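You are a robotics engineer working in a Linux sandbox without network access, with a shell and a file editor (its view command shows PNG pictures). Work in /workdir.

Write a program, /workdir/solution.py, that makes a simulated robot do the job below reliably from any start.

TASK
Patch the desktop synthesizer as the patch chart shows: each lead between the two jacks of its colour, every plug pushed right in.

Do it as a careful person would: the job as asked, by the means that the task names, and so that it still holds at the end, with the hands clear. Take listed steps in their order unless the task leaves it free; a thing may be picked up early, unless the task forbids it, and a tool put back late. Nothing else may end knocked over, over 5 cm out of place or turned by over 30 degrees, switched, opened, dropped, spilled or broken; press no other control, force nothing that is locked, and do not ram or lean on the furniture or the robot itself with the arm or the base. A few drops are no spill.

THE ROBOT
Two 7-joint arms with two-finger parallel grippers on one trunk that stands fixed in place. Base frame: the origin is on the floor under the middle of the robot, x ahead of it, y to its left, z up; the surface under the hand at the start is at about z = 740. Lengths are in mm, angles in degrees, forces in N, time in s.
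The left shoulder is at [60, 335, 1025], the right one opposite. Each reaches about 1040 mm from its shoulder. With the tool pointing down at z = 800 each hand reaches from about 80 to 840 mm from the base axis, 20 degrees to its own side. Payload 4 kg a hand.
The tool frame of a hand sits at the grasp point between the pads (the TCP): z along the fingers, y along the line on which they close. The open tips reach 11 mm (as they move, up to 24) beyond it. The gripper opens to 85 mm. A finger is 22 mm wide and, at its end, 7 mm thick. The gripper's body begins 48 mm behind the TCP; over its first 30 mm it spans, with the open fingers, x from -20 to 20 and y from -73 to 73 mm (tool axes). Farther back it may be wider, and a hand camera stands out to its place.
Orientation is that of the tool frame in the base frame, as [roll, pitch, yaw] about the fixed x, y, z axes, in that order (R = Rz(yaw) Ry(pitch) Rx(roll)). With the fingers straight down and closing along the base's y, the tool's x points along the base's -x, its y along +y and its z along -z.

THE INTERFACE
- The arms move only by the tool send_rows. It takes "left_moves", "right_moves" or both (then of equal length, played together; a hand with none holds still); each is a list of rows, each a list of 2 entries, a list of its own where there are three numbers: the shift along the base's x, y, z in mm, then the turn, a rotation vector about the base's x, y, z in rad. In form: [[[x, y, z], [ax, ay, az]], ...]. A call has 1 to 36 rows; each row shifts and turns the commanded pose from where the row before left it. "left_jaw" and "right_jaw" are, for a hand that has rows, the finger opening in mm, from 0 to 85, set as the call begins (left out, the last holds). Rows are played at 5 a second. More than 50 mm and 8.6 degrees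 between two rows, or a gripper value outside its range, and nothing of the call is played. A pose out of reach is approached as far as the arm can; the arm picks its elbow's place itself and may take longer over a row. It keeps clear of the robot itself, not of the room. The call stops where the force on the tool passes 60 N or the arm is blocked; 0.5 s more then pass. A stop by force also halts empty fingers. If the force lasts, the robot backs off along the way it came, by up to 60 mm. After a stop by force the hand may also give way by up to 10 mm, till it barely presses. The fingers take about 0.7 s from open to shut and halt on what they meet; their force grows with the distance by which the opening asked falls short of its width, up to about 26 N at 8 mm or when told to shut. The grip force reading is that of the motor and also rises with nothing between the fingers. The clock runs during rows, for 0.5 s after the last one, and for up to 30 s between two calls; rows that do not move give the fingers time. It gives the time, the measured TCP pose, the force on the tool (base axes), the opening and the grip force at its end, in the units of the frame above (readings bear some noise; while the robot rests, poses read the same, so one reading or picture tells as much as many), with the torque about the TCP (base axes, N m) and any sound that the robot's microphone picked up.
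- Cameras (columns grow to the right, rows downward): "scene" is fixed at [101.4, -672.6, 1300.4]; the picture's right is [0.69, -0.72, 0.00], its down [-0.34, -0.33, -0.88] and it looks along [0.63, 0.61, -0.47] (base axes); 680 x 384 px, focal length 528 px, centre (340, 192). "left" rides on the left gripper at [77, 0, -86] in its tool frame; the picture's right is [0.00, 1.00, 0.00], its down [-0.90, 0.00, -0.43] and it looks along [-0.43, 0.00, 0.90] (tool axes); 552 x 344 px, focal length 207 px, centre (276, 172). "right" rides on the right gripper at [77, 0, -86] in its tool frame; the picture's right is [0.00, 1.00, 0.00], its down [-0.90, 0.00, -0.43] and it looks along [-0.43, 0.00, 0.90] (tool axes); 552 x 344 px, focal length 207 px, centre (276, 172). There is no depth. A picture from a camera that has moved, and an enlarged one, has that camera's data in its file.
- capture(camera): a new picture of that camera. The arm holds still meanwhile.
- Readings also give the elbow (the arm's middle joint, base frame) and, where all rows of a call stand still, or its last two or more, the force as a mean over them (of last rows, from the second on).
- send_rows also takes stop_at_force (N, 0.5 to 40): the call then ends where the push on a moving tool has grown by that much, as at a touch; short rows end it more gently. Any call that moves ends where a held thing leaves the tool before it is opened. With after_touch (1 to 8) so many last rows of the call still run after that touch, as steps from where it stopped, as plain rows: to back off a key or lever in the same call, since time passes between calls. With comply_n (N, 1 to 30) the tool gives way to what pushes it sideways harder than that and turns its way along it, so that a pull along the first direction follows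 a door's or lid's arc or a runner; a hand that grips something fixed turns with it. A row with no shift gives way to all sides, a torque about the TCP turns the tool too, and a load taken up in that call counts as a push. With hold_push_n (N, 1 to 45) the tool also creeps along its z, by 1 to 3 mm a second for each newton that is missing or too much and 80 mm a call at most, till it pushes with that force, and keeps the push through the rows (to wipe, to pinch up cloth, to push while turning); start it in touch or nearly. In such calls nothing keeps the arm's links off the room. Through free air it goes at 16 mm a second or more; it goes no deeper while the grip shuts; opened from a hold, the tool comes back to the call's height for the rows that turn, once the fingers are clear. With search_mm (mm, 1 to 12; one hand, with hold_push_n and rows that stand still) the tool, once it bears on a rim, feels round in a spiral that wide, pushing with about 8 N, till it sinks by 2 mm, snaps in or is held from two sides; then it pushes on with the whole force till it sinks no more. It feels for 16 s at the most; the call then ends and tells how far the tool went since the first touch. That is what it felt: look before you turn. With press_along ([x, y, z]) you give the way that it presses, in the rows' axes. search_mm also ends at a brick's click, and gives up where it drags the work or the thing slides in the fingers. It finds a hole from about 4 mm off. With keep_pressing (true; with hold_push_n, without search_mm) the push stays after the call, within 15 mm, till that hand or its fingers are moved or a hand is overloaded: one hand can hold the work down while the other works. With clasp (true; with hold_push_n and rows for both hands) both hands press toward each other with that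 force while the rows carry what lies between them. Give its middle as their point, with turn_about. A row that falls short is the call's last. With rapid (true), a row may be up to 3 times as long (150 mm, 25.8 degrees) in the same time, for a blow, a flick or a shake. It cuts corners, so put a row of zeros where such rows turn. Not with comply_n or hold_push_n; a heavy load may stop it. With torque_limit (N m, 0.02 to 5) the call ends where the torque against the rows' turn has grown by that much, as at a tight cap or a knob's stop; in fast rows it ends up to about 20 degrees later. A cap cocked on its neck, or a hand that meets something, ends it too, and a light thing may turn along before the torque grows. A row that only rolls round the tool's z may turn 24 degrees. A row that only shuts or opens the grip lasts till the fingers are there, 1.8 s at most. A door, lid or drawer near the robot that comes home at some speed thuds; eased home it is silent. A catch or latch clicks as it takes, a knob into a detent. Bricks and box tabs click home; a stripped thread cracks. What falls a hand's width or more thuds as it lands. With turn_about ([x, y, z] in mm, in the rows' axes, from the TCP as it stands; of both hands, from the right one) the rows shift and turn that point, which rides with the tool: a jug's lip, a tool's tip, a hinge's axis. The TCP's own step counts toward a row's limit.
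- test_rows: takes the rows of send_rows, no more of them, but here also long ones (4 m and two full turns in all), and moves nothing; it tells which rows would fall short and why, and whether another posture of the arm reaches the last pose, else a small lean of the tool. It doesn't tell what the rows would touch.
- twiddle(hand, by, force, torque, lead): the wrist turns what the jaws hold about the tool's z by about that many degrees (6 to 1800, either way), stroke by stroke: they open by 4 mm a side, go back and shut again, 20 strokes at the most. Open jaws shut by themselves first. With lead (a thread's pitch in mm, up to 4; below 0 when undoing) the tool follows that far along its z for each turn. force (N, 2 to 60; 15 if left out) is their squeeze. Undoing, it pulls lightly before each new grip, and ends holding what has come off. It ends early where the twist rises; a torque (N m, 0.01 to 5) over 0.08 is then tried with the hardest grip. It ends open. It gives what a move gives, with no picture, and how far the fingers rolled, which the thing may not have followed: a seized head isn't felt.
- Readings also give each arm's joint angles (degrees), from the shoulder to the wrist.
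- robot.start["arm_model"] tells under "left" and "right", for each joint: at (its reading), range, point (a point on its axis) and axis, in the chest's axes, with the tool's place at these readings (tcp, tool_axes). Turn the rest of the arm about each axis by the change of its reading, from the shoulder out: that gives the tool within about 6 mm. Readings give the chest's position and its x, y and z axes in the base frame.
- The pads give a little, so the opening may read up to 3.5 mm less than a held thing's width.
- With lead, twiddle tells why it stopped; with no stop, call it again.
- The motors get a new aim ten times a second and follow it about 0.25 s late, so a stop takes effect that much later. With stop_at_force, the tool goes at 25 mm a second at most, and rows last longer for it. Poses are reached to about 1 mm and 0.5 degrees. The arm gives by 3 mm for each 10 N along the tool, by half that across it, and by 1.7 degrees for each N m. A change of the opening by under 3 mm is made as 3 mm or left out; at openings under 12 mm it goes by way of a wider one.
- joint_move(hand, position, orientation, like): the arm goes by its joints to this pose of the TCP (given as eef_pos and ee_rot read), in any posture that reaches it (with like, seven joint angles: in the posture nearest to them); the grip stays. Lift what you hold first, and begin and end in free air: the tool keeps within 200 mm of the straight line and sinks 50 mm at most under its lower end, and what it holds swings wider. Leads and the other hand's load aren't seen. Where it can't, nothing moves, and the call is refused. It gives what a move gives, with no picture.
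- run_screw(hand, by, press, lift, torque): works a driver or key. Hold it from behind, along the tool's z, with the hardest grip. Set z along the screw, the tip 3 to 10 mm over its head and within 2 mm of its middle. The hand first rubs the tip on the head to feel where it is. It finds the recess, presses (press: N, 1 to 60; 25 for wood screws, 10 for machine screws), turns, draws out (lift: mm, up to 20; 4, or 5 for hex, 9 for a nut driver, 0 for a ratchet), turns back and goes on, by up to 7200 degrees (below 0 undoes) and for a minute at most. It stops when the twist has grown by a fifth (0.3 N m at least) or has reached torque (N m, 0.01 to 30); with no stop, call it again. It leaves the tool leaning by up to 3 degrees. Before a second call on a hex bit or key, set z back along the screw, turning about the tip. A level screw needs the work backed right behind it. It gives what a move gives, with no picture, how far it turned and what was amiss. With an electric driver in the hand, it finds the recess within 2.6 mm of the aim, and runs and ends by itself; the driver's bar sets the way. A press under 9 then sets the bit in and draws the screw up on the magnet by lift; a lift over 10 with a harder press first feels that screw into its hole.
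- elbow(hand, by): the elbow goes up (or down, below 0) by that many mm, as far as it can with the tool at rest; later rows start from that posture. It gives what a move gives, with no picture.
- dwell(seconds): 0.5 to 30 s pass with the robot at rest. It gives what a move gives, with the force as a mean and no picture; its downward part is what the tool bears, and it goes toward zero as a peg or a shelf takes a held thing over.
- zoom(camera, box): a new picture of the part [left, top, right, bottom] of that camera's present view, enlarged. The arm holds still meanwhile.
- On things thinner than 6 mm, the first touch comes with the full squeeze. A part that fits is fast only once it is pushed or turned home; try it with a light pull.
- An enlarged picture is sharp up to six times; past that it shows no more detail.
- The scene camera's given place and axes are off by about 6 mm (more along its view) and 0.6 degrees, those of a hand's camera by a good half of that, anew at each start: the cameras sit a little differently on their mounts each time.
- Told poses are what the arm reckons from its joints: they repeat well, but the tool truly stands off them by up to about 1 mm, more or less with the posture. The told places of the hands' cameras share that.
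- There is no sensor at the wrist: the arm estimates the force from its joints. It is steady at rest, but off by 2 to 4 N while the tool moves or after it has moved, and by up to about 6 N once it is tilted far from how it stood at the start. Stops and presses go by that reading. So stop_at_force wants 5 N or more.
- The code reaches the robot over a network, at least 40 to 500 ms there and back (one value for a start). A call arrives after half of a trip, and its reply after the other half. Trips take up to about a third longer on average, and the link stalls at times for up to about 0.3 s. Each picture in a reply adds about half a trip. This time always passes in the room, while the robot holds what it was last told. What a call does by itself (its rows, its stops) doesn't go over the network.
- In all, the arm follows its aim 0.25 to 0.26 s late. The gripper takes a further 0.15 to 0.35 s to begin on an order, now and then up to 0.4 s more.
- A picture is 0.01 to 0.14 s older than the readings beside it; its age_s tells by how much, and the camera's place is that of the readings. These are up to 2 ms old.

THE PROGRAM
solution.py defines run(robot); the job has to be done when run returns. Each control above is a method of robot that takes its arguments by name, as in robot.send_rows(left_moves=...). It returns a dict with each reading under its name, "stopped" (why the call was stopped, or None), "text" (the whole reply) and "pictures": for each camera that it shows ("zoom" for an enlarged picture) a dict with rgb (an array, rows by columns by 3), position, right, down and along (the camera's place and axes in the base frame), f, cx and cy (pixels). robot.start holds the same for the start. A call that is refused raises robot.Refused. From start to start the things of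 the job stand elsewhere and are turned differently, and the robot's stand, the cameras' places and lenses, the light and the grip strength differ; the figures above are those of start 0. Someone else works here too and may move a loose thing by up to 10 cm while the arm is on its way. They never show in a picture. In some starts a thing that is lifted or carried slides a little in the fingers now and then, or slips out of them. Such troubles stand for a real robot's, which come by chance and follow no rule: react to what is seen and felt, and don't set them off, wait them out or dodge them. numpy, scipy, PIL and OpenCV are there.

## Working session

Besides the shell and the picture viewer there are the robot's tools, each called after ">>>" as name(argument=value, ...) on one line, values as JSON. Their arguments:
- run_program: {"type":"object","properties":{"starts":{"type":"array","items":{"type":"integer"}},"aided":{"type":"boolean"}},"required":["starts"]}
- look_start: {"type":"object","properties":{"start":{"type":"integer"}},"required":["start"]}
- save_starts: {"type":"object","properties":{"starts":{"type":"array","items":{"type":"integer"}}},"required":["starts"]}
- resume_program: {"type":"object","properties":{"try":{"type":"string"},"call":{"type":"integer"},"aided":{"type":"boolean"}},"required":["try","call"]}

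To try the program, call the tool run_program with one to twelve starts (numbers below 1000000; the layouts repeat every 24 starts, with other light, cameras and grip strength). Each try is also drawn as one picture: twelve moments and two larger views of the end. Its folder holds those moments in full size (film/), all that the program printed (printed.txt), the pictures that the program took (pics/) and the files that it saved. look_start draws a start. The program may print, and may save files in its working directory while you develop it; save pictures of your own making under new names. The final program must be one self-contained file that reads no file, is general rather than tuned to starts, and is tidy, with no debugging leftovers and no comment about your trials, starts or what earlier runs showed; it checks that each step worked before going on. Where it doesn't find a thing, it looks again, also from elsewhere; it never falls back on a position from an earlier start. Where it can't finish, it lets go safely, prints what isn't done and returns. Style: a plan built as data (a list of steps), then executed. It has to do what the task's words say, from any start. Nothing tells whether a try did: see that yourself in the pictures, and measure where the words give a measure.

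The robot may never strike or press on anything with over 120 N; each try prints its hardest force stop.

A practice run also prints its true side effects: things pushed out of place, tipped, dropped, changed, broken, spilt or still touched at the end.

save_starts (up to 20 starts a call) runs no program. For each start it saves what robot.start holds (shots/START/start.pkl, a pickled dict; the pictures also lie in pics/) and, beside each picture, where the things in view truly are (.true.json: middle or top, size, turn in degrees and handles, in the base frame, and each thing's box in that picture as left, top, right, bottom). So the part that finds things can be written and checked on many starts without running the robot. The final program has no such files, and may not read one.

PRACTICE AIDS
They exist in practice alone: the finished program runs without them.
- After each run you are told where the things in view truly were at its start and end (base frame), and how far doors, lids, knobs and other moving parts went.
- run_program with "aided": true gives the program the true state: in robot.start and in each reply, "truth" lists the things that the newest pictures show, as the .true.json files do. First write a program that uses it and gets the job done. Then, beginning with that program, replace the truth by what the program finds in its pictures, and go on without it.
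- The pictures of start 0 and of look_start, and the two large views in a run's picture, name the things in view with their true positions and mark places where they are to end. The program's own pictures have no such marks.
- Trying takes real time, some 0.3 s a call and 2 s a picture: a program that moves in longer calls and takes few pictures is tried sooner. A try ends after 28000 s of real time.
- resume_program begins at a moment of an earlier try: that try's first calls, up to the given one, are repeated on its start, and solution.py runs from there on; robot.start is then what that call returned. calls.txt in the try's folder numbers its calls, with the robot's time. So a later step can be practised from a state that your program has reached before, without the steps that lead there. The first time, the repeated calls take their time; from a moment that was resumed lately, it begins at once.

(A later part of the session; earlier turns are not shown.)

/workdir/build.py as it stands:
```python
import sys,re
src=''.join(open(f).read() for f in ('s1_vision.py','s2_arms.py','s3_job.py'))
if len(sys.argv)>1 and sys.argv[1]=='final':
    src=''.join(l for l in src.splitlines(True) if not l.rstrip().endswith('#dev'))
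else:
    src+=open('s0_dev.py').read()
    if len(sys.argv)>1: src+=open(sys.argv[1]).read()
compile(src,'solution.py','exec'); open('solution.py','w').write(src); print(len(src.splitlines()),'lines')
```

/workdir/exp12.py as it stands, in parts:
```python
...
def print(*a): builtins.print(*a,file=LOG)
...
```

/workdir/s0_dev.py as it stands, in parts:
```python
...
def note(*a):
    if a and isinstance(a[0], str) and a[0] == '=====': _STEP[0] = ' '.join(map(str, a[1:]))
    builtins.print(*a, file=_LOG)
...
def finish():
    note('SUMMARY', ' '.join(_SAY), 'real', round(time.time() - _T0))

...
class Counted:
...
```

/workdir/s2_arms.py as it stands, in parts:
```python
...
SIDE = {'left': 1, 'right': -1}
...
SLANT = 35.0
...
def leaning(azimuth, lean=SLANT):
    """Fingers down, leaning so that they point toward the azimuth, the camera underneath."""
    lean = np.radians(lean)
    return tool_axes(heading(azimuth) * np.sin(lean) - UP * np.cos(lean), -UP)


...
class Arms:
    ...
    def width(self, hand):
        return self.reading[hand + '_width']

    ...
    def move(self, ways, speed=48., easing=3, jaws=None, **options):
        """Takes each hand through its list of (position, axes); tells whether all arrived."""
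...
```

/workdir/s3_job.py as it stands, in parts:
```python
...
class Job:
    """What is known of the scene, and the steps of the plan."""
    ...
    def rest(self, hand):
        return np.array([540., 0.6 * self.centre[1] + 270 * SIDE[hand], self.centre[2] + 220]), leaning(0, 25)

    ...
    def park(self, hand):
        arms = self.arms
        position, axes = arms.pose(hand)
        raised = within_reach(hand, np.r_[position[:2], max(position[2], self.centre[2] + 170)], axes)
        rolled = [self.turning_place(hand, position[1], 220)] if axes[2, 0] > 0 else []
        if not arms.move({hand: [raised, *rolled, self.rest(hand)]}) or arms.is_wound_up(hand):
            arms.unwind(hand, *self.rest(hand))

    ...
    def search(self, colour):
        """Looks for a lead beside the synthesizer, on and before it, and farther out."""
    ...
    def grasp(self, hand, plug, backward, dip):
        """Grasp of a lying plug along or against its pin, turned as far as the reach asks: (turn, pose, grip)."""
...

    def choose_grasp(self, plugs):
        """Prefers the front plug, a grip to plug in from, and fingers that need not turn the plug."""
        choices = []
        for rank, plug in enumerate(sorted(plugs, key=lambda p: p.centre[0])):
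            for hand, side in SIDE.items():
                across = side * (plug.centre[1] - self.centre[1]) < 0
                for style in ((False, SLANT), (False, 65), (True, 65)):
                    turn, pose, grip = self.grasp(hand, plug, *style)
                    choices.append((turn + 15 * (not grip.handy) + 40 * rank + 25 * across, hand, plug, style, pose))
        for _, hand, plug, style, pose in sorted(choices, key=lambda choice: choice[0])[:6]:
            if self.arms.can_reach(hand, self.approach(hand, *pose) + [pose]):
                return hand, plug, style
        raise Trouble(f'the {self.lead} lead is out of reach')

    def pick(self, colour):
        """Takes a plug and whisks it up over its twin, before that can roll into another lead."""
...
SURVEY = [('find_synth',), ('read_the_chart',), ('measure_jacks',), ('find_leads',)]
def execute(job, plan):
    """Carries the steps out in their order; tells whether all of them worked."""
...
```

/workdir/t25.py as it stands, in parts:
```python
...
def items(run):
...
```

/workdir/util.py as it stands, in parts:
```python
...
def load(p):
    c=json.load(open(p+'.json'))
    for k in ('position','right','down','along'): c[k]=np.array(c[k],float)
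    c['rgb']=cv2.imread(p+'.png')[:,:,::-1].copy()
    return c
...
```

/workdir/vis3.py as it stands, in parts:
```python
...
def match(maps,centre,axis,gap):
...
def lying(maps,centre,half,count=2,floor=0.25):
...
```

View /workdir/v/a.png

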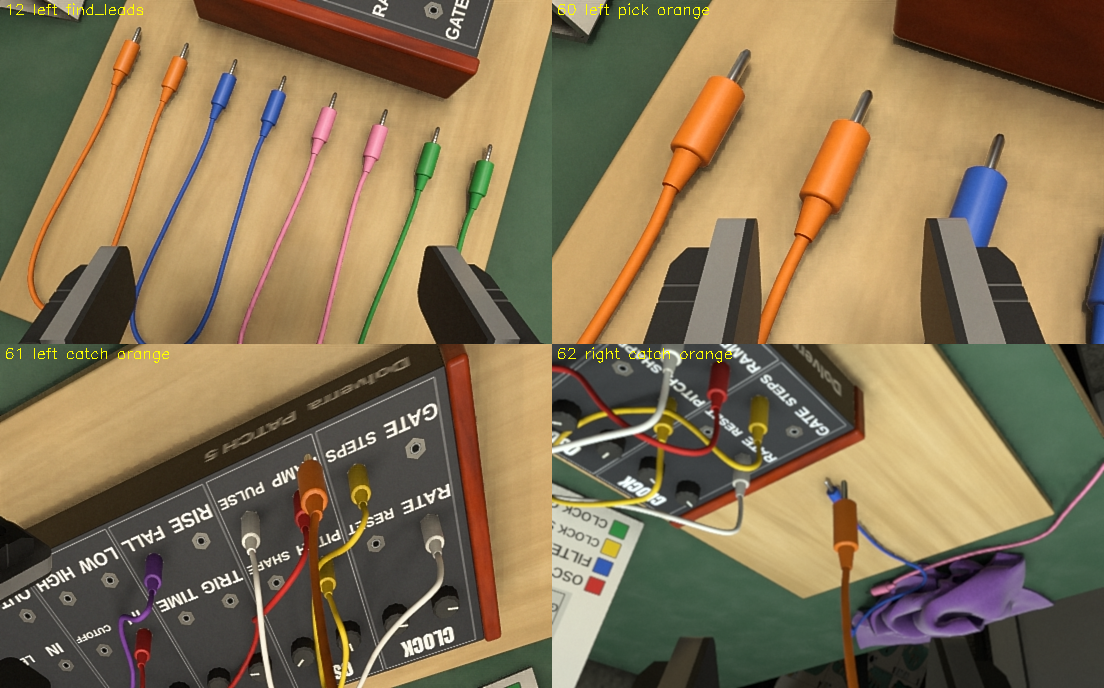

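```bash
cd /workdir && for f in e1 e2 e3 e4 e5 e6; do echo "--- $f"; cat $f.py | cut -c1-220 | head -40; done; ls runs | cut -c1-3 | uniq -c | tr '\n' ' '
```

```text
--- e1

def run(robot):
    def tr(t):
        r=robot.zoom(camera='scene',box=[150,100,500,300])
        note(t,round(time.time()-_T0),' '.join(f"{t['name'][:2]}{t['centre'][0]:.0f},{t['centre'][1]:.0f}:{t['yaw']:.0f}" for t in r['truth'] if 'plug' in t['name']))
    for k in range(22):
        r=robot.dwell(seconds=2 if k<4 else 30); tr(r['time'])
        if 'heard' in r['text']: note('HEARD')
--- e2

def lift_poses(job, hand, plug, position, axes, variant):
    side = SIDE[hand]
    back, upright = -40 * plug.axis, leaning(-15 * side)
    shares = {'rot': (0, .2, .45, .7, 1), 'flat': (0, 0, 0, 0, 0)}[variant]
    lift = [(position + h * UP + b * back, between(axes, upright, s)) for h, b, s in zip((70, 140, 220, 300, 390), (0, .5, 1, 1, 1), shares)]
    lift.append((np.array([560, position[1], job.board + 460]), leaning(-25 * side)))
    return [within_reach(hand, *pose) for pose in lift] + [job.hang_pose(hand)]

def grab(job, colour, which):
    arms = job.arms
    plug = which(job.lying.pop(colour), key=lambda p: p.centre[0])
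    hand = 'left' if plug.centre[1] > job.centre[1] else 'right'
    side = SIDE[hand]
    position, axes, azimuth = job.scoop_pose(hand, plug)
    hover = position - 55 * axes[:, 2] + 15 * UP
    arms.move({hand: [(np.array([560, position[1], job.board + 240]), scooping(-50 * side, 45)),
                      within_reach(hand, hover + 60 * UP, axes), (hover, axes)]}, jaws={hand: 30})
    seen = lying_plugs(job.maps([arms.look(hand, plug.centre, 90)], colour), plug.centre, 25, 25)
    if not seen: return None
    plug = min(seen, key=lambda p: np.linalg.norm(p.centre - plug.centre))
    position, axes, azimuth = job.scoop_pose(hand, plug)
    arms.move({hand: [(position + 18 * UP, axes), (position - 0.3 * UP, axes)]}, 12, 2)
    arms.grip(hand, 0)
    return hand, plug, position, axes

def run(robot):
    robot = Counted(robot); job = Job(robot); arms = job.arms
    execute(job, SURVEY)
    def snap(colour, tag, box=(280, 120, 600, 384)):
        r = robot.zoom(camera='scene', box=list(box))
        cv2.imwrite(f'z_{colour}_{tag}.png', r['pictures']['zoom']['rgb'][:, :, ::-1])
        note('>>', colour, tag, [(t['centre'], t['tilt'], t['yaw']) for t in r['truth'] if t['name'] == colour + ' patch plug'])
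    for colour, which, variant in (('yellow', min, 'rot'), ('white', max, 'rot'), ('purple', min, 'flat'), ('red', max, 'flat')):
        hand, plug, position, axes = grab(job, colour, which)
        snap(colour, 0)
        poses = lift_poses(job, hand, plug, position, axes, variant)
        for k, pose in enumerate(poses[:5]):
            arms.move({hand: [pose]}, easing=2); snap(colour, k + 1)
        arms.move({hand: poses[5:]})
--- e3
def grab(job, colour, which):
    arms = job.arms
    plug = which(job.lying.pop(colour), key=lambda p: p.centre[0])
    hand = 'left' if plug.centre[1] > job.centre[1] else 'right'
    side = SIDE[hand]
    position, axes, azimuth = job.scoop_pose(hand, plug)
    hover = position - 55 * axes[:, 2] + 15 * UP
    arms.move({hand: [(np.array([560, position[1], job.board + 240]), scooping(-50 * side, 45)),
                      within_reach(hand, hover + 60 * UP, axes), (hover, axes)]}, jaws={hand: 30})
    seen = lying_plugs(job.maps([arms.look(hand, plug.centre, 90)], colour), plug.centre, 25, 25)
    if not seen: return None
    plug = min(seen, key=lambda p: np.linalg.norm(p.centre - plug.centre))
    position, axes, azimuth = job.scoop_pose(hand, plug)
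    arms.move({hand: [(position + 18 * UP, axes), (position - 0.3 * UP, axes)]}, 12, 2)
    arms.grip(hand, 0)
    return hand, plug, position, axes


H = [70, 140, 200, 250, 290, 330, 400]
VAR = {'A': ([0,0,20,50,80,90,90], [0,.2,.4,.55,.7,.85,1]),
       'B': ([0,10,40,80,110,120,120], [0]*7),
       'C': ([0,0,20,50,70,70,70], [0,.35,.65,.85,1,1,1]),
       'D': ([0,10,40,80,100,110,100], [0,.1,.25,.35,.45,.55,.7])}
def run(robot):
    robot = Counted(robot); job = Job(robot); arms = job.arms
    execute(job, SURVEY)
    scene = View(robot.start['pictures']['scene'], None, None, np.zeros(6))
    off = int(abs(job.centre[1] - 18) > 30) + 2 * int(job.centre[1] > 100)
    def snap(colour, tag, point, e):
        u, v = scene.project(point); r = 12000 / np.linalg.norm(point - scene.eye) * 2
        rep = robot.zoom(camera='scene', box=[int(max(u - r, 0)), int(max(v - r, 0)), int(min(u + r, 680)), int(min(v + r, 384))])
        P = sorted([t for t in rep['truth'] if t['name'] == colour + ' patch plug'], key=lambda t: np.linalg.norm(np.array(t['centre']) - arms.pose(hand)[0]))
        P = [t for t in P if np.linalg.norm(np.array(t['centre']) - arms.pose(hand)[0]) > 40][-1:]
        note('>>', colour, tag, [(int(t['centre'][0] - point[0]), int((np.array(t['centre']) - point) @ e), int(t['centre'][2] - 760), t['tilt']) for t in P])
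    for k, colour in enumerate(['yellow', 'purple', 'red', 'white', 'orange', 'blue', 'pink', 'green']):
        free = min(job.lying[colour], key=lambda p: p.centre[0])
        got = grab(job, colour, max)
        if not got: note('>> lost', colour); continue
        hand, plug, position, axes = got; side = SIDE[hand]
        v = 'ABCD'[(k + off) % 4]
--- e4
def grab(job, colour, which):
    arms = job.arms
    plug = which(job.lying.pop(colour), key=lambda p: p.centre[0])
    hand = 'left' if plug.centre[1] > job.centre[1] else 'right'
    side = SIDE[hand]
    position, axes, azimuth = job.scoop_pose(hand, plug)
    hover = position - 55 * axes[:, 2] + 15 * UP
    arms.move({hand: [(np.array([560, position[1], job.board + 240]), scooping(-50 * side, 45)),
                      within_reach(hand, hover + 60 * UP, axes), (hover, axes)]}, jaws={hand: 30})
    seen = lying_plugs(job.maps([arms.look(hand, plug.centre, 90)], colour), plug.centre, 25, 25)
    if not seen: return None
    plug = min(seen, key=lambda p: np.linalg.norm(p.centre - plug.centre))
    position, axes, azimuth = job.scoop_pose(hand, plug)
    arms.move({hand: [(position + 18 * UP, axes), (position - 0.3 * UP, axes)]}, 12, 2)
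    arms.grip(hand, 0)
    return hand, plug, position, axes


H = [70, 140, 200, 250, 290, 330, 400]
IN = [0,10,40,80,110,120,120]
VAR = {'E': (IN, [0]*7, [20,38,38,38,38,38,38]),
       'F': (IN, [0]*7, [30,60,70,70,60,50,40]),
       'G': (IN, [0]*7, [0]*7),
       'H': ([0,0,0,20,50,70,70], [0]*7, [20,38,38,38,38,38,38])}
def run(robot):
    robot = Counted(robot); job = Job(robot); arms = job.arms
    execute(job, SURVEY)
    scene = View(robot.start['pictures']['scene'], None, None, np.zeros(6))
    off = int(robot.start['pictures']['scene']['rgb'].sum()) % 4
    def snap(colour, tag, point, e):
        u, v = scene.project(point); r = 12000 / np.linalg.norm(point - scene.eye) * 2
        rep = robot.zoom(camera='scene', box=[int(max(u - r, 0)), int(max(v - r, 0)), int(min(u + r, 680)), int(min(v + r, 384))])
        P = sorted([t for t in rep['truth'] if t['name'] == colour + ' patch plug'], key=lambda t: np.linalg.norm(np.array(t['centre']) - arms.pose(hand)[0]))
        P = [t for t in P if np.linalg.norm(np.array(t['centre']) - arms.pose(hand)[0]) > 40][-1:]
        note('>>', colour, tag, [(int(t['centre'][0] - point[0]), int((np.array(t['centre']) - point) @ e), int(t['centre'][2] - 760), t['tilt']) for t in P])
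    for k, colour in enumerate(['yellow', 'purple', 'red', 'white', 'orange', 'blue', 'pink', 'green']):
        free = max(job.lying[colour], key=lambda p: p.centre[0])
        got = grab(job, colour, min)
        if not got: note('>> lost', colour); continue
        hand, plug, position, axes = got; side = SIDE[hand]
--- e5

def run(robot):
    robot = Counted(robot); job = Job(robot); arms = job.arms
    execute(job, SURVEY)
    off = int(robot.start['pictures']['scene']['rgb'].sum()) % 3
    for k, colour in enumerate(['yellow', 'orange', 'purple', 'blue', 'red', 'pink', 'white', 'green']):
        if len(job.lying[colour]) < 2: note('>>', colour, 'unseen'); continue
        was = plug = min(job.lying.pop(colour), key=lambda p: p.centre[0])
        hand = 'left' if plug.centre[1] > job.centre[1] else 'right'
        side = SIDE[hand]
        position, axes, azimuth = job.scoop_pose(hand, plug)
        hover = position - 55 * axes[:, 2] + 15 * UP
        arms.move({hand: [(np.array([560, position[1], job.board + 240]), scooping(-50 * side, 45)),
                          within_reach(hand, hover + 60 * UP, axes), (hover, axes)]}, jaws={hand: 30})
        seen = lying_plugs(job.maps([arms.look(hand, plug.centre, 90)], colour), plug.centre, 25, 25)
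        if not seen: note('>>', colour, 'LOST'); continue
        plug = min(seen, key=lambda p: np.linalg.norm(p.centre - plug.centre))
        position, axes, azimuth = job.scoop_pose(hand, plug)
        arms.move({hand: [(position + 18 * UP, axes), (position - 0.3 * UP, axes)]}, 12, 2)
        speed = (49, 90, 140)[off]
        way = [within_reach(hand, position + h * UP + i * plug.axis + [l, 0, 0], axes) for h, i, l in ((100, 0, 15), (200, 25, 30), (320, 70, 30), (420, 70, 0))]
        rows = arms.rows_through({hand: way}, speed, 1)[hand]
        arms.send({hand: [STILL] + rows}, {hand: 0}, **({'rapid': True} if off else {}))
        ok = arms.is_at(hand, *way[-1]); w = arms.width(hand)
        ok2 = arms.move({hand: [(np.array([560, position[1], job.board + 460]), leaning(-25 * side)), job.hang_pose(hand)]}, easing=5)
        S = []
        for t in (3, 0.5, 0.5):
            arms.wait(t)
            rep = robot.zoom(camera='scene', box=[100, 0, 500, 260])
            S += [np.array(t['centre']) - job.hang_point(hand) for t in rep['truth'] if t['name'] == colour + ' patch plug' and np.linalg.norm(np.array(t['centre']) - arms.pose(hand)[0]) > 40][:1]
        note('>>', colour[:3], speed, int(ok), int(ok2), 'w', round(w), 'turn', round((azimuth - bearing(plug.axis)) * side), 'moved', round(np.linalg.norm(plug.centre - was.centre)), 'swing', round(np.linalg.norm(np.ptp
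        arms.move({hand: [(np.array([380, 300 * side, 1200.]), leaning(-30 * side))]}); arms.grip(hand, 60)
        arms.move({hand: [job.rest(hand)]})
    finish()
--- e6

def run(robot):
    arms = Arms(Counted(robot)); arms.lens = {h: dict(f=207, cx=276, cy=172) for h in SIDE}
    h = 'right'
    p, R = arms.pose(h)
    tip = p + R @ (CAUGHT_AT + 12 * PIN_WAY)
    arms.look(h, tip, 80)
    z = R[:, 2]
    arms.move({'left': [(tip + [-10, 150, 130], leaning(-70, 35)), (tip + [-5, 110, 75], leaning(-85, 35))]}, jaws={'left': 85})
    arms.look('left', tip, 90)
    arms.move({h: [(p + 12 * UP, R)]}, 4, 1)
    arms.look(h, tip + 10 * UP, 80); arms.look('left', tip + 10 * UP, 90)
      1 002       1 004       1 005       1 006       1 007       1 008       4 009       1 010      12 011       2 012       6 013       4 014       1 015       1 016       8 017       1 018       1 019       1 020       3 021       2 022       3 023       4 024      10 025       4 026       8 027       1 028      10 029       8 030       1 031       1 032       1 033       1 034 
```

```bash
cd /workdir && for r in runs/029*; do echo -n "${r#runs/}: "; grep -A1 "^pick " $r/log.txt | python3 -c "
import sys,re
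L=sys.stdin.read().split('--\n')
for l in L:
    m=re.match(r'pick (\w+) (\w+) \((\w+), ([\d.]+)\) Plug\(centre=array\(\[\s*([-\d.]+)\s*,\s*([-\d.]+)',l)
    y=re.search(r'\] \[[-\d.]+, [-\d.]+, ([-\d.]+)\]',l.split('\n')[1])
    if m and y: print(m[1][:2],m[2][0],m[3][0]+m[4][:2],int(float(m[5])),int(float(m[6])),'yaw',y[1],end=' | ')
print()
"; done
```

```text
029_start100: ye r F35 787 -110 yaw 83.4 | pu r F35 711 -110 yaw 89.7 | re r F35 635 -109 yaw 88.6 | wh r F35 558 -108 yaw 89.7 | or l F35 792 367 yaw -70.3 | bl l F35 716 367 yaw -84.3 | pi l F35 639 367 yaw -89.8 | gr l F35 563 368 yaw -89.6 | 
029_start101: ye r F35 781 -202 yaw 83.7 | pu r F35 705 -202 yaw 89.2 | re r F35 629 -202 yaw 89.0 | wh r F35 552 -202 yaw 89.8 | or l F35 780 277 yaw -78.1 | bl l F35 704 276 yaw -89.9 | pi l F35 628 275 yaw -89.4 | gr l F35 552 276 yaw -90.2 | 
029_start102: ye r F35 794 -163 yaw 82.0 | pu r F35 718 -164 yaw 90.4 | re r F35 642 -165 yaw 89.8 | wh r F35 565 -165 yaw 90.0 | 
029_start103: ye r F35 798 -199 yaw 79.6 | pu r F35 722 -200 yaw 91.3 | re r F35 646 -201 yaw 89.2 | wh r F35 570 -201 yaw 90.5 | or l F35 793 280 yaw -77.3 | bl l F35 717 279 yaw -89.2 | pi l F35 641 278 yaw -89.3 | gr l F35 565 277 yaw -89.2 | 
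029_start105: ye r F35 795 -194 yaw 80.8 | pu r F35 719 -194 yaw 89.9 | re r F35 643 -195 yaw 90.2 | wh r F35 567 -194 yaw 89.5 | or l F35 796 287 yaw -75.4 | bl l F35 720 286 yaw -89.2 | pi l F35 643 285 yaw -89.6 | gr l F35 567 286 yaw -89.2 | 
029_start106: ye r F35 789 -118 yaw 83.4 | pu r F35 713 -119 yaw 91.0 | re r F35 637 -119 yaw 88.9 | wh r F35 561 -120 yaw 90.8 | or l F35 784 360 yaw -72.0 | bl l F35 708 359 yaw -89.1 | pi l F35 633 359 yaw -88.8 | gr l F35 556 358 yaw -89.3 | 
029_start96: ye r F35 792 -218 yaw 81.5 | pu r F35 716 -219 yaw 89.8 | re r F35 640 -220 yaw 90.5 | wh r F35 563 -220 yaw 90.0 | or l F35 787 259 yaw -78.0 | bl l F35 711 258 yaw -89.3 | pi l F35 635 256 yaw -88.3 | gr l F35 559 256 yaw -89.3 | 
029_start97: ye r F35 791 -220 yaw 80.3 | pu r F35 715 -220 yaw 89.8 | re r F35 639 -221 yaw 89.1 | wh r F35 562 -220 yaw 89.5 | or l F35 791 257 yaw -79.0 | bl l F35 715 257 yaw -90.2 | pi l F35 639 257 yaw -88.0 | gr l F35 563 257 yaw -90.0 | 
029_start98: ye r F35 787 -111 yaw 84.7 | pu r F35 711 -109 yaw 88.1 | re r F35 635 -107 yaw 87.6 | wh r F35 559 -104 yaw 87.8 | or l F35 801 367 yaw -68.8 | bl l T65 672 590 yaw 3.6 | bl l T65 672 590 yaw 4.2 | bl l T65 672 590 yaw 3.8 | bl l T65 671 590 yaw 2.2 | bl l T65 672 590 yaw 3.7 | 
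029_start99: ye r F35 777 -153 yaw 85.8 | pu r F35 701 -153 yaw 89.7 | re r F35 625 -152 yaw 89.1 | wh r F35 549 -152 yaw 89.5 | or l F35 780 327 yaw -75.7 | bl l F35 704 327 yaw -90.0 | pi l F35 627 327 yaw -90.0 | gr l F35 551 328 yaw -90.6 | 
```

```bash
cd /workdir && for r in runs/031* runs/032* runs/033*; do echo "== $r"; grep "WATCH\|CYCLE\|heard" $r/log.txt | cut -c1-230 | head -32; done; python3 - <<'E'
import json
T=json.load(open('/workdir/shots/2/pics/000_scene.true.json'))
print([ (t['name']) for t in (T if isinstance(T,list) else T['things'])])
E
```

```text
== runs/031_start102
WATCH 0 [('bl', 713.0, 313.0, 760.0), ('bl', 751.0, 314.0, 760.0), ('gr', 562.0, 312.0, 760.0), ('gr', 599.0, 312.0, 760.0), ('or', 789.0, 314.0, 760.0), ('or', 827.0, 314.0, 760.0)]
WATCH 1 [('bl', 713.0, 313.0, 760.0), ('bl', 751.0, 314.0, 760.0), ('gr', 562.0, 312.0, 760.0), ('gr', 599.0, 312.0, 760.0), ('or', 789.0, 314.0, 760.0), ('or', 827.0, 314.0, 760.0)]
WATCH 2 [('bl', 713.0, 313.0, 760.0), ('bl', 751.0, 314.0, 760.0), ('gr', 562.0, 312.0, 760.0), ('gr', 599.0, 312.0, 760.0), ('or', 789.0, 314.0, 760.0), ('or', 827.0, 314.0, 760.0)]
   !! None ['heard: snap']
WATCH 3 [('bl', 703.0, 313.0, 760.0), ('bl', 752.0, 314.0, 762.0), ('gr', 562.0, 312.0, 760.0), ('gr', 599.0, 312.0, 760.0), ('or', 789.0, 314.0, 760.0), ('or', 827.0, 314.0, 760.0)]
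WATCH 4 [('bl', 711.0, 318.0, 760.0), ('bl', 753.0, 315.0, 760.0), ('gr', 556.0, 312.0, 761.0), ('gr', 601.0, 313.0, 760.0), ('or', 765.0, 316.0, 760.0), ('or', 862.0, 320.0, 751.0)]
WATCH 5 [('bl', 704.0, 319.0, 760.0), ('bl', 745.0, 318.0, 761.0), ('gr', 485.0, 336.0, 749.0), ('gr', 597.0, 307.0, 760.0), ('or', 756.0, 312.0, 760.0), ('or', 921.0, 348.0, 748.0)]
WATCH 6 [('bl', 710.0, 320.0, 760.0), ('bl', 736.0, 323.0, 760.0), ('gr', 472.0, 347.0, 730.0), ('gr', 608.0, 305.0, 761.0), ('or', 748.0, 315.0, 760.0), ('or', 951.0, 412.0, 748.0)]
WATCH 7 [('bl', 702.0, 323.0, 760.0), ('bl', 764.0, 324.0, 760.0), ('gr', 473.0, 347.0, 729.0), ('gr', 613.0, 305.0, 761.0), ('or', 777.0, 305.0, 760.0), ('or', 971.0, 469.0, 747.0)]
WATCH 8 [('bl', 715.0, 322.0, 760.0), ('bl', 850.0, 393.0, 765.0), ('gr', 472.0, 347.0, 728.0), ('gr', 627.0, 302.0, 761.0), ('or', 881.0, 350.0, 748.0), ('or', 896.0, 638.0, 747.0)]
WATCH 9 [('bl', 727.0, 325.0, 761.0), ('bl', 846.0, 393.0, 762.0), ('gr', 472.0, 347.0, 729.0), ('gr', 628.0, 302.0, 760.0), ('or', 884.0, 332.0, 748.0), ('or', 896.0, 632.0, 746.0)]
== runs/032_start102
WATCH 0 [('bl', 713, 313, 760), ('bl', 751, 314, 760), ('gr', 562, 312, 760), ('gr', 599, 312, 760), ('or', 789, 314, 760), ('or', 827, 314, 760)]
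WATCH 1 [('bl', 713, 313, 760), ('bl', 751, 314, 760), ('gr', 562, 312, 760), ('gr', 599, 312, 760), ('or', 789, 314, 760), ('or', 827, 314, 760)]
WATCH 2 [('bl', 713, 313, 760), ('bl', 751, 314, 760), ('gr', 562, 312, 760), ('gr', 599, 312, 760), ('or', 789, 314, 760), ('or', 827, 314, 760)]
WATCH 3 [('bl', 713, 313, 760), ('bl', 751, 314, 760), ('gr', 562, 312, 760), ('gr', 599, 312, 760), ('or', 789, 314, 760), ('or', 827, 314, 760)]
WATCH 4 [('bl', 713, 313, 760), ('bl', 751, 314, 760), ('gr', 562, 312, 760), ('gr', 599, 312, 760), ('or', 789, 314, 760), ('or', 827, 314, 760)]
WATCH 5 [('bl', 713, 313, 760), ('bl', 751, 314, 760), ('gr', 562, 312, 760), ('gr', 599, 312, 760), ('or', 789, 314, 760), ('or', 827, 314, 760)]
WATCH 6 [('bl', 713, 313, 760), ('bl', 751, 314, 760), ('gr', 562, 312, 760), ('gr', 599, 312, 760), ('or', 789, 314, 760), ('or', 827, 314, 760)]
WATCH 7 [('bl', 713, 313, 760), ('bl', 751, 314, 760), ('gr', 562, 312, 760), ('gr', 599, 312, 760), ('or', 789, 314, 760), ('or', 827, 314, 760)]
WATCH 8 [('bl', 713, 313, 760), ('bl', 751, 314, 760), ('gr', 562, 312, 760), ('gr', 599, 312, 760), ('or', 789, 314, 760), ('or', 827, 314, 760)]
WATCH 9 [('bl', 713, 313, 760), ('bl', 751, 314, 760), ('gr', 562, 312, 760), ('gr', 599, 312, 760), ('or', 789, 314, 760), ('or', 827, 314, 760)]
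   !! None ['heard: snap']
WATCH 10 [('bl', 713, 313, 760), ('bl', 751, 314, 760), ('gr', 562, 312, 760), ('gr', 599, 312, 760), ('or', 789, 314, 760), ('or', 827, 314, 760)]
WATCH 11 [('bl', 713, 313, 760), ('bl', 751, 314, 760), ('gr', 562, 312, 760), ('gr', 599, 312, 760), ('or', 789, 314, 760), ('or', 827, 314, 760)]
WATCH 12 [('bl', 713, 313, 760), ('bl', 751, 314, 760), ('gr', 562, 312, 760), ('gr', 599, 312, 760), ('or', 789, 314, 760), ('or', 827, 314, 760)]
== runs/033_start102
WATCH [('bl', 713, 313, 760, 180.0), ('bl', 751, 314, 760, 1.0), ('gr', 562, 312, 760, -180.0), ('gr', 599, 312, 760, 1.0), ('or', 789, 314, 760, 180.0), ('or', 827, 314, 760, 2.0)]
   !! None ['heard: snap']
CYCLE 1.0 True [4.4, -1.4, 17.1]
WATCH [('bl', 713, 313, 760, 180.0), ('bl', 751, 314, 760, 1.0), ('gr', 562, 312, 760, -180.0), ('gr', 599, 312, 760, 1.0), ('or', 789, 314, 760, 180.0), ('or', 827, 314, 760, 1.0)]
   !! None ['heard: pop']
WATCH [('bl', 713, 313, 760, 180.0), ('bl', 751, 314, 760, 1.0), ('gr', 562, 312, 760, -180.0), ('gr', 599, 312, 760, 1.0), ('or', 789, 314, 760, 180.0), ('or', 827, 314, 760, 1.0)]
   !! None ['heard: snap']
CYCLE 1.0 True [3.0, -1.4, 17.9]
WATCH [('bl', 713, 313, 760, -180.0), ('bl', 751, 314, 760, 1.0), ('gr', 562, 312, 760, -180.0), ('gr', 599, 312, 760, 1.0), ('or', 789, 314, 760, -180.0), ('or', 827, 314, 760, 2.0)]
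   !! None ['heard: pop']
WATCH [('bl', 713, 313, 760, -180.0), ('bl', 751, 314, 760, 1.0), ('gr', 562, 312, 760, -180.0), ('gr', 599, 312, 760, 1.0), ('or', 789, 314, 760, -180.0), ('or', 827, 314, 760, 1.0)]
   !! None ['heard: snap']
CYCLE 1.0 True [4.9, -0.6, 15.4]
WATCH [('bl', 713, 313, 760, -180.0), ('bl', 751, 314, 760, 1.0), ('gr', 562, 312, 760, -180.0), ('gr', 599, 312, 760, 1.0), ('or', 789, 314, 760, 180.0), ('or', 827, 314, 760, 1.0)]
   !! None ['heard: pop']
WATCH [('bl', 713, 313, 760, -180.0), ('bl', 751, 314, 760, 1.0), ('gr', 562, 312, 760, -180.0), ('gr', 599, 312, 760, 1.0), ('or', 789, 314, 760, 180.0), ('or', 827, 314, 760, 1.0)]
   !! None ['heard: snap']
CYCLE 1.0 True [3.2, -1.0, 16.0]
WATCH [('bl', 713, 313, 760, -180.0), ('bl', 751, 314, 760, 1.0), ('gr', 562, 312, 760, -180.0), ('gr', 599, 312, 760, 1.0), ('or', 789, 314, 760, 180.0), ('or', 827, 314, 760, 1.0)]
   !! None ['heard: pop']
WATCH [('bl', 713, 313, 760, -180.0), ('bl', 751, 314, 760, 1.0), ('gr', 562, 312, 760, -180.0), ('gr', 599, 312, 760, 1.0), ('or', 789, 314, 760, 180.0), ('or', 827, 314, 760, 1.0)]
   !! None ['heard: snap']
CYCLE 1.0 True [5.9, -0.5, 16.2]
WATCH [('bl', 713, 313, 760, -179.0), ('bl', 751, 314, 760, 1.0), ('gr', 562, 312, 760, -180.0), ('gr', 599, 312, 760, 1.0), ('or', 789, 314, 760, 180.0), ('or', 827, 314, 760, 1.0)]
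   !! None ['heard: pop']
WATCH [('bl', 713, 313, 760, -180.0), ('bl', 751, 314, 760, 1.0), ('gr', 562, 312, 760, -180.0), ('gr', 599, 312, 760, 1.0), ('or', 789, 314, 760, 180.0), ('or', 827, 314, 760, 2.0)]
   !! None ['heard: snap']
CYCLE 1.0 True [4.8, -0.6, 12.4]
WATCH [('bl', 713, 313, 760, -180.0), ('bl', 751, 314, 760, 1.0), ('gr', 562, 312, 760, -180.0), ('gr', 599, 312, 760, 1.0), ('or', 789, 314, 760, 180.0), ('or', 827, 314, 760, 1.0)]
   !! None ['heard: pop']
WATCH [('bl', 713, 313, 760, -180.0), ('bl', 751, 314, 760, 1.0), ('gr', 562, 312, 760, -180.0), ('gr', 599, 312, 760, 0.0), ('or', 789, 314, 760, 180.0), ('or', 827, 314, 760, 1.0)]
   !! None ['heard: snap']
['red synth lead', 'red patch plug', 'red patch plug', 'blue synth lead', 'blue patch plug', 'blue patch plug', 'yellow synth lead', 'yellow patch plug', 'yellow patch plug', 'green synth lead', 'green patch plug', 'green patch plug', 'orange synth lead', 'orange patch plug', 'orange patch plug', 'purple synth lead']
```

```bash
cd /workdir && grep "WATCH\|CYCLE" runs/033*/log.txt | cut -c1-170 | awk 'NR>18' | sed "s/'//g" | cut -c1-150; cat runs/033*/printed.txt | tail -5; grep -n "def run" -A22 runs/031*/solution.py | tail -24 | cut -c1-200
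```

```text
WATCH [(bl, 713, 313, 760, -180.0), (bl, 751, 314, 760, 1.0), (gr, 562, 312, 760, -180.0), (gr, 599, 312, 760, 0.0), (or, 789, 314, 760, 180.0), (or, 
CYCLE 1.0 True [3.5, -0.7, 18.4]
WATCH [(bl, 713, 313, 760, -179.0), (bl, 751, 314, 760, 1.0), (gr, 562, 312, 760, -180.0), (gr, 599, 312, 760, 1.0), (or, 789, 314, 760, 180.0), (or, 
WATCH [(bl, 713, 313, 760, -180.0), (bl, 751, 314, 760, 1.0), (gr, 562, 312, 760, -180.0), (gr, 599, 312, 760, 1.0), (or, 789, 314, 760, 180.0), (or, 
CYCLE 2.75 True [3.1, -1.9, 17.5]
WATCH [(bl, 713, 313, 760, -180.0), (bl, 751, 314, 760, 1.0), (gr, 562, 312, 760, -180.0), (gr, 599, 312, 760, 1.0), (or, 789, 314, 760, 180.0), (or, 
WATCH [(bl, 714, 313, 760, 172.0), (bl, 751, 314, 760, 2.0), (gr, 562, 312, 760, -180.0), (gr, 599, 312, 760, 1.0), (or, 789, 314, 760, 180.0), (or, 8
CYCLE 2.75 True [2.2, -2.4, 18.3]
WATCH [(bl, 714, 313, 760, 180.0), (bl, 751, 314, 760, 2.0), (gr, 562, 312, 760, -180.0), (gr, 599, 312, 760, 1.0), (or, 789, 314, 760, 180.0), (or, 8
WATCH [(bl, 714, 313, 760, 180.0), (bl, 751, 314, 760, 2.0), (gr, 562, 312, 760, -180.0), (gr, 599, 312, 760, 1.0), (or, 789, 314, 760, 180.0), (or, 8
CYCLE 2.75 True [2.3, -1.7, 20.4]
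WATCH [(bl, 714, 313, 760, 179.0), (bl, 751, 314, 760, 2.0), (gr, 562, 312, 760, -180.0), (gr, 599, 312, 760, 1.0), (or, 789, 314, 760, 180.0), (or, 8
WATCH [(bl, 714, 313, 760, 180.0), (bl, 751, 314, 760, 2.0), (gr, 562, 312, 760, -180.0), (gr, 599, 312, 760, 1.0), (or, 789, 314, 760, 180.0), (or, 8
CYCLE 2.75 True [5.2, -1.1, 16.4]
WATCH [(bl, 714, 314, 760, 180.0), (bl, 751, 314, 760, 2.0), (gr, 562, 312, 760, -180.0), (gr, 599, 312, 760, 1.0), (or, 789, 314, 760, 180.0), (or, 8
WATCH [(bl, 714, 313, 760, 180.0), (bl, 751, 314, 760, 2.0), (gr, 562, 312, 760, -180.0), (gr, 599, 312, 760, 1.0), (or, 789, 314, 760, 180.0), (or, 8
CYCLE 2.75 True [4.5, -1.0, 17.7]
WATCH [(bl, 714, 314, 760, 180.0), (bl, 751, 314, 760, 2.0), (gr, 562, 312, 760, -180.0), (gr, 599, 312, 760, 1.0), (or, 789, 314, 760, 180.0), (or, 8
WATCH [(bl, 714, 313, 760, 179.0), (bl, 751, 314, 760, 2.0), (gr, 562, 312, 760, -180.0), (gr, 599, 312, 760, 1.0), (or, 789, 314, 760, 180.0), (or, 8
CYCLE 2.75 True [1.8, -1.3, 19.5]
WATCH [(bl, 714, 314, 760, -180.0), (bl, 751, 314, 760, 1.0), (gr, 562, 312, 760, -180.0), (gr, 599, 312, 760, 1.0), (or, 789, 314, 760, 180.0), (or, 
WATCH [(bl, 714, 313, 760, 180.0), (bl, 751, 314, 760, 2.0), (gr, 562, 312, 760, -180.0), (gr, 599, 312, 760, 1.0), (or, 789, 314, 760, 180.0), (or, 8
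CYCLE 2.75 True [2.2, -1.8, 18.9]
WATCH [(bl, 714, 314, 760, 180.0), (bl, 751, 314, 760, 2.0), (gr, 562, 312, 760, -180.0), (gr, 599, 312, 760, 1.0), (or, 789, 314, 760, 180.0), (or, 8
WATCH [(bl, 714, 313, 760, 179.0), (bl, 751, 314, 760, 2.0), (gr, 562, 312, 760, -180.0), (gr, 599, 312, 760, 1.0), (or, 789, 314, 760, 180.0), (or, 8
1185-        else:
1186-            job.recover()
1187-    left = job.unfinished()
1188-    print('Not done: ' + ', '.join(left) if left else 'All leads are patched.')
1189-    finish()  #dev
1190-
1191-
1192-
1193-
1194-import pickle, time, builtins
1195-np.set_printoptions(precision=2, suppress=True, linewidth=250)
1196-_LOG = open('log.txt', 'w', buffering=1); _T0 = time.time(); _PICS = []; _SAY = []; _STEP = ['']
--
1255:def run(robot):
1256-    job = Job(Counted(robot)); resumed(job); job.lead = 'white'
1257-    send = job.arms.send; count = [0]
1258-    def watch():
1259-        r = robot.capture(camera='scene'); cv2.imwrite(f'w{count[0]:02d}.png', r['pictures']['scene']['rgb'][:, :, ::-1]); count[0] += 1
1260-        note('WATCH', count[0] - 1, [(t['name'][:2], *t['centre']) for t in r['truth'] if 'plug' in t['name'] and t['centre'][1] > 280])
1261-    def spy(*a, **k):
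1262-        send(*a, **k); watch()
1263-    job.arms.send = spy
1264-    watch()
1265-    job.plug_in('white', 10)
```

```bash
cd /workdir && cp s3_job.py old_s3d.py && python3 - <<'E'
s=open('s3_job.py').read()
old=s[s.index("    def choose_grasp(self, plugs):"):s.index("        for _, hand, plug, style, pose in sorted(choices")]
new='''    def choose_grasp(self, plugs):
        """Prefers a plug whose twin has room to roll, a grip to plug in from, and fingers that need not turn the plug."""
        choices = []
        for plug in plugs:
            crowded = any(np.linalg.norm(twin.centre - other.centre) < 55
                          for twin in plugs if twin is not plug for others in self.lying.values() for other in others)
            for hand, side in SIDE.items():
                across = side * (plug.centre[1] - self.centre[1]) < 0
                for style in ((False, SLANT), (False, 65), (True, 65)):
                    turn, pose, grip = self.grasp(hand, plug, *style)
                    choices.append((turn + 30 * (not grip.handy) + 40 * crowded + 25 * across, hand, plug, style, pose))
'''
s=s.replace(old,new)
open('s3_job.py','w').write(s)
E
cat > e9.py <<'E'

ORDER = ['orange', 'white', 'blue', 'red', 'pink', 'purple', 'green', 'yellow']
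def run(robot):
    robot = Counted(robot); job = Job(robot); arms = job.arms
    execute(job, SURVEY)
    def truth():
        r = robot.capture(camera='scene'); out = {}
        for t in r['truth']:
            if 'plug' in t['name']: out.setdefault(t['name'].split()[0], []).append(np.array(t['centre']))
        return out
    first = truth(); gone = []
    for colour in ORDER:
        gone.append(colour); job.lead = colour
        if colour not in job.lying: continue
        note('=====', colour)
        try: job.pick(colour)
        except Trouble as t:
            note('>>', colour[:2], 'FAIL', t); job.held = {}
            for h in SIDE: job.park(h)
            continue
        hand, = job.held
        now = truth()
        moved = {c[:2]: round(max(min(np.linalg.norm(p - q) for q in first[c]) for p in now[c])) if c in now else 999 for c in first if c not in gone}
        note('>>', colour[:2], 'w', round(arms.width(hand), 1), {c: m for c, m in moved.items() if m > 1} or '')
        arms.move({hand: [(np.array([380, 300 * SIDE[hand], 1200.]), leaning(-30 * SIDE[hand]))]}); arms.grip(hand, 60)
        job.held = {}
        arms.move({hand: [job.rest(hand)]})
    finish()
E
python3 build.py e9.py
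```

```text
1282 lines
```

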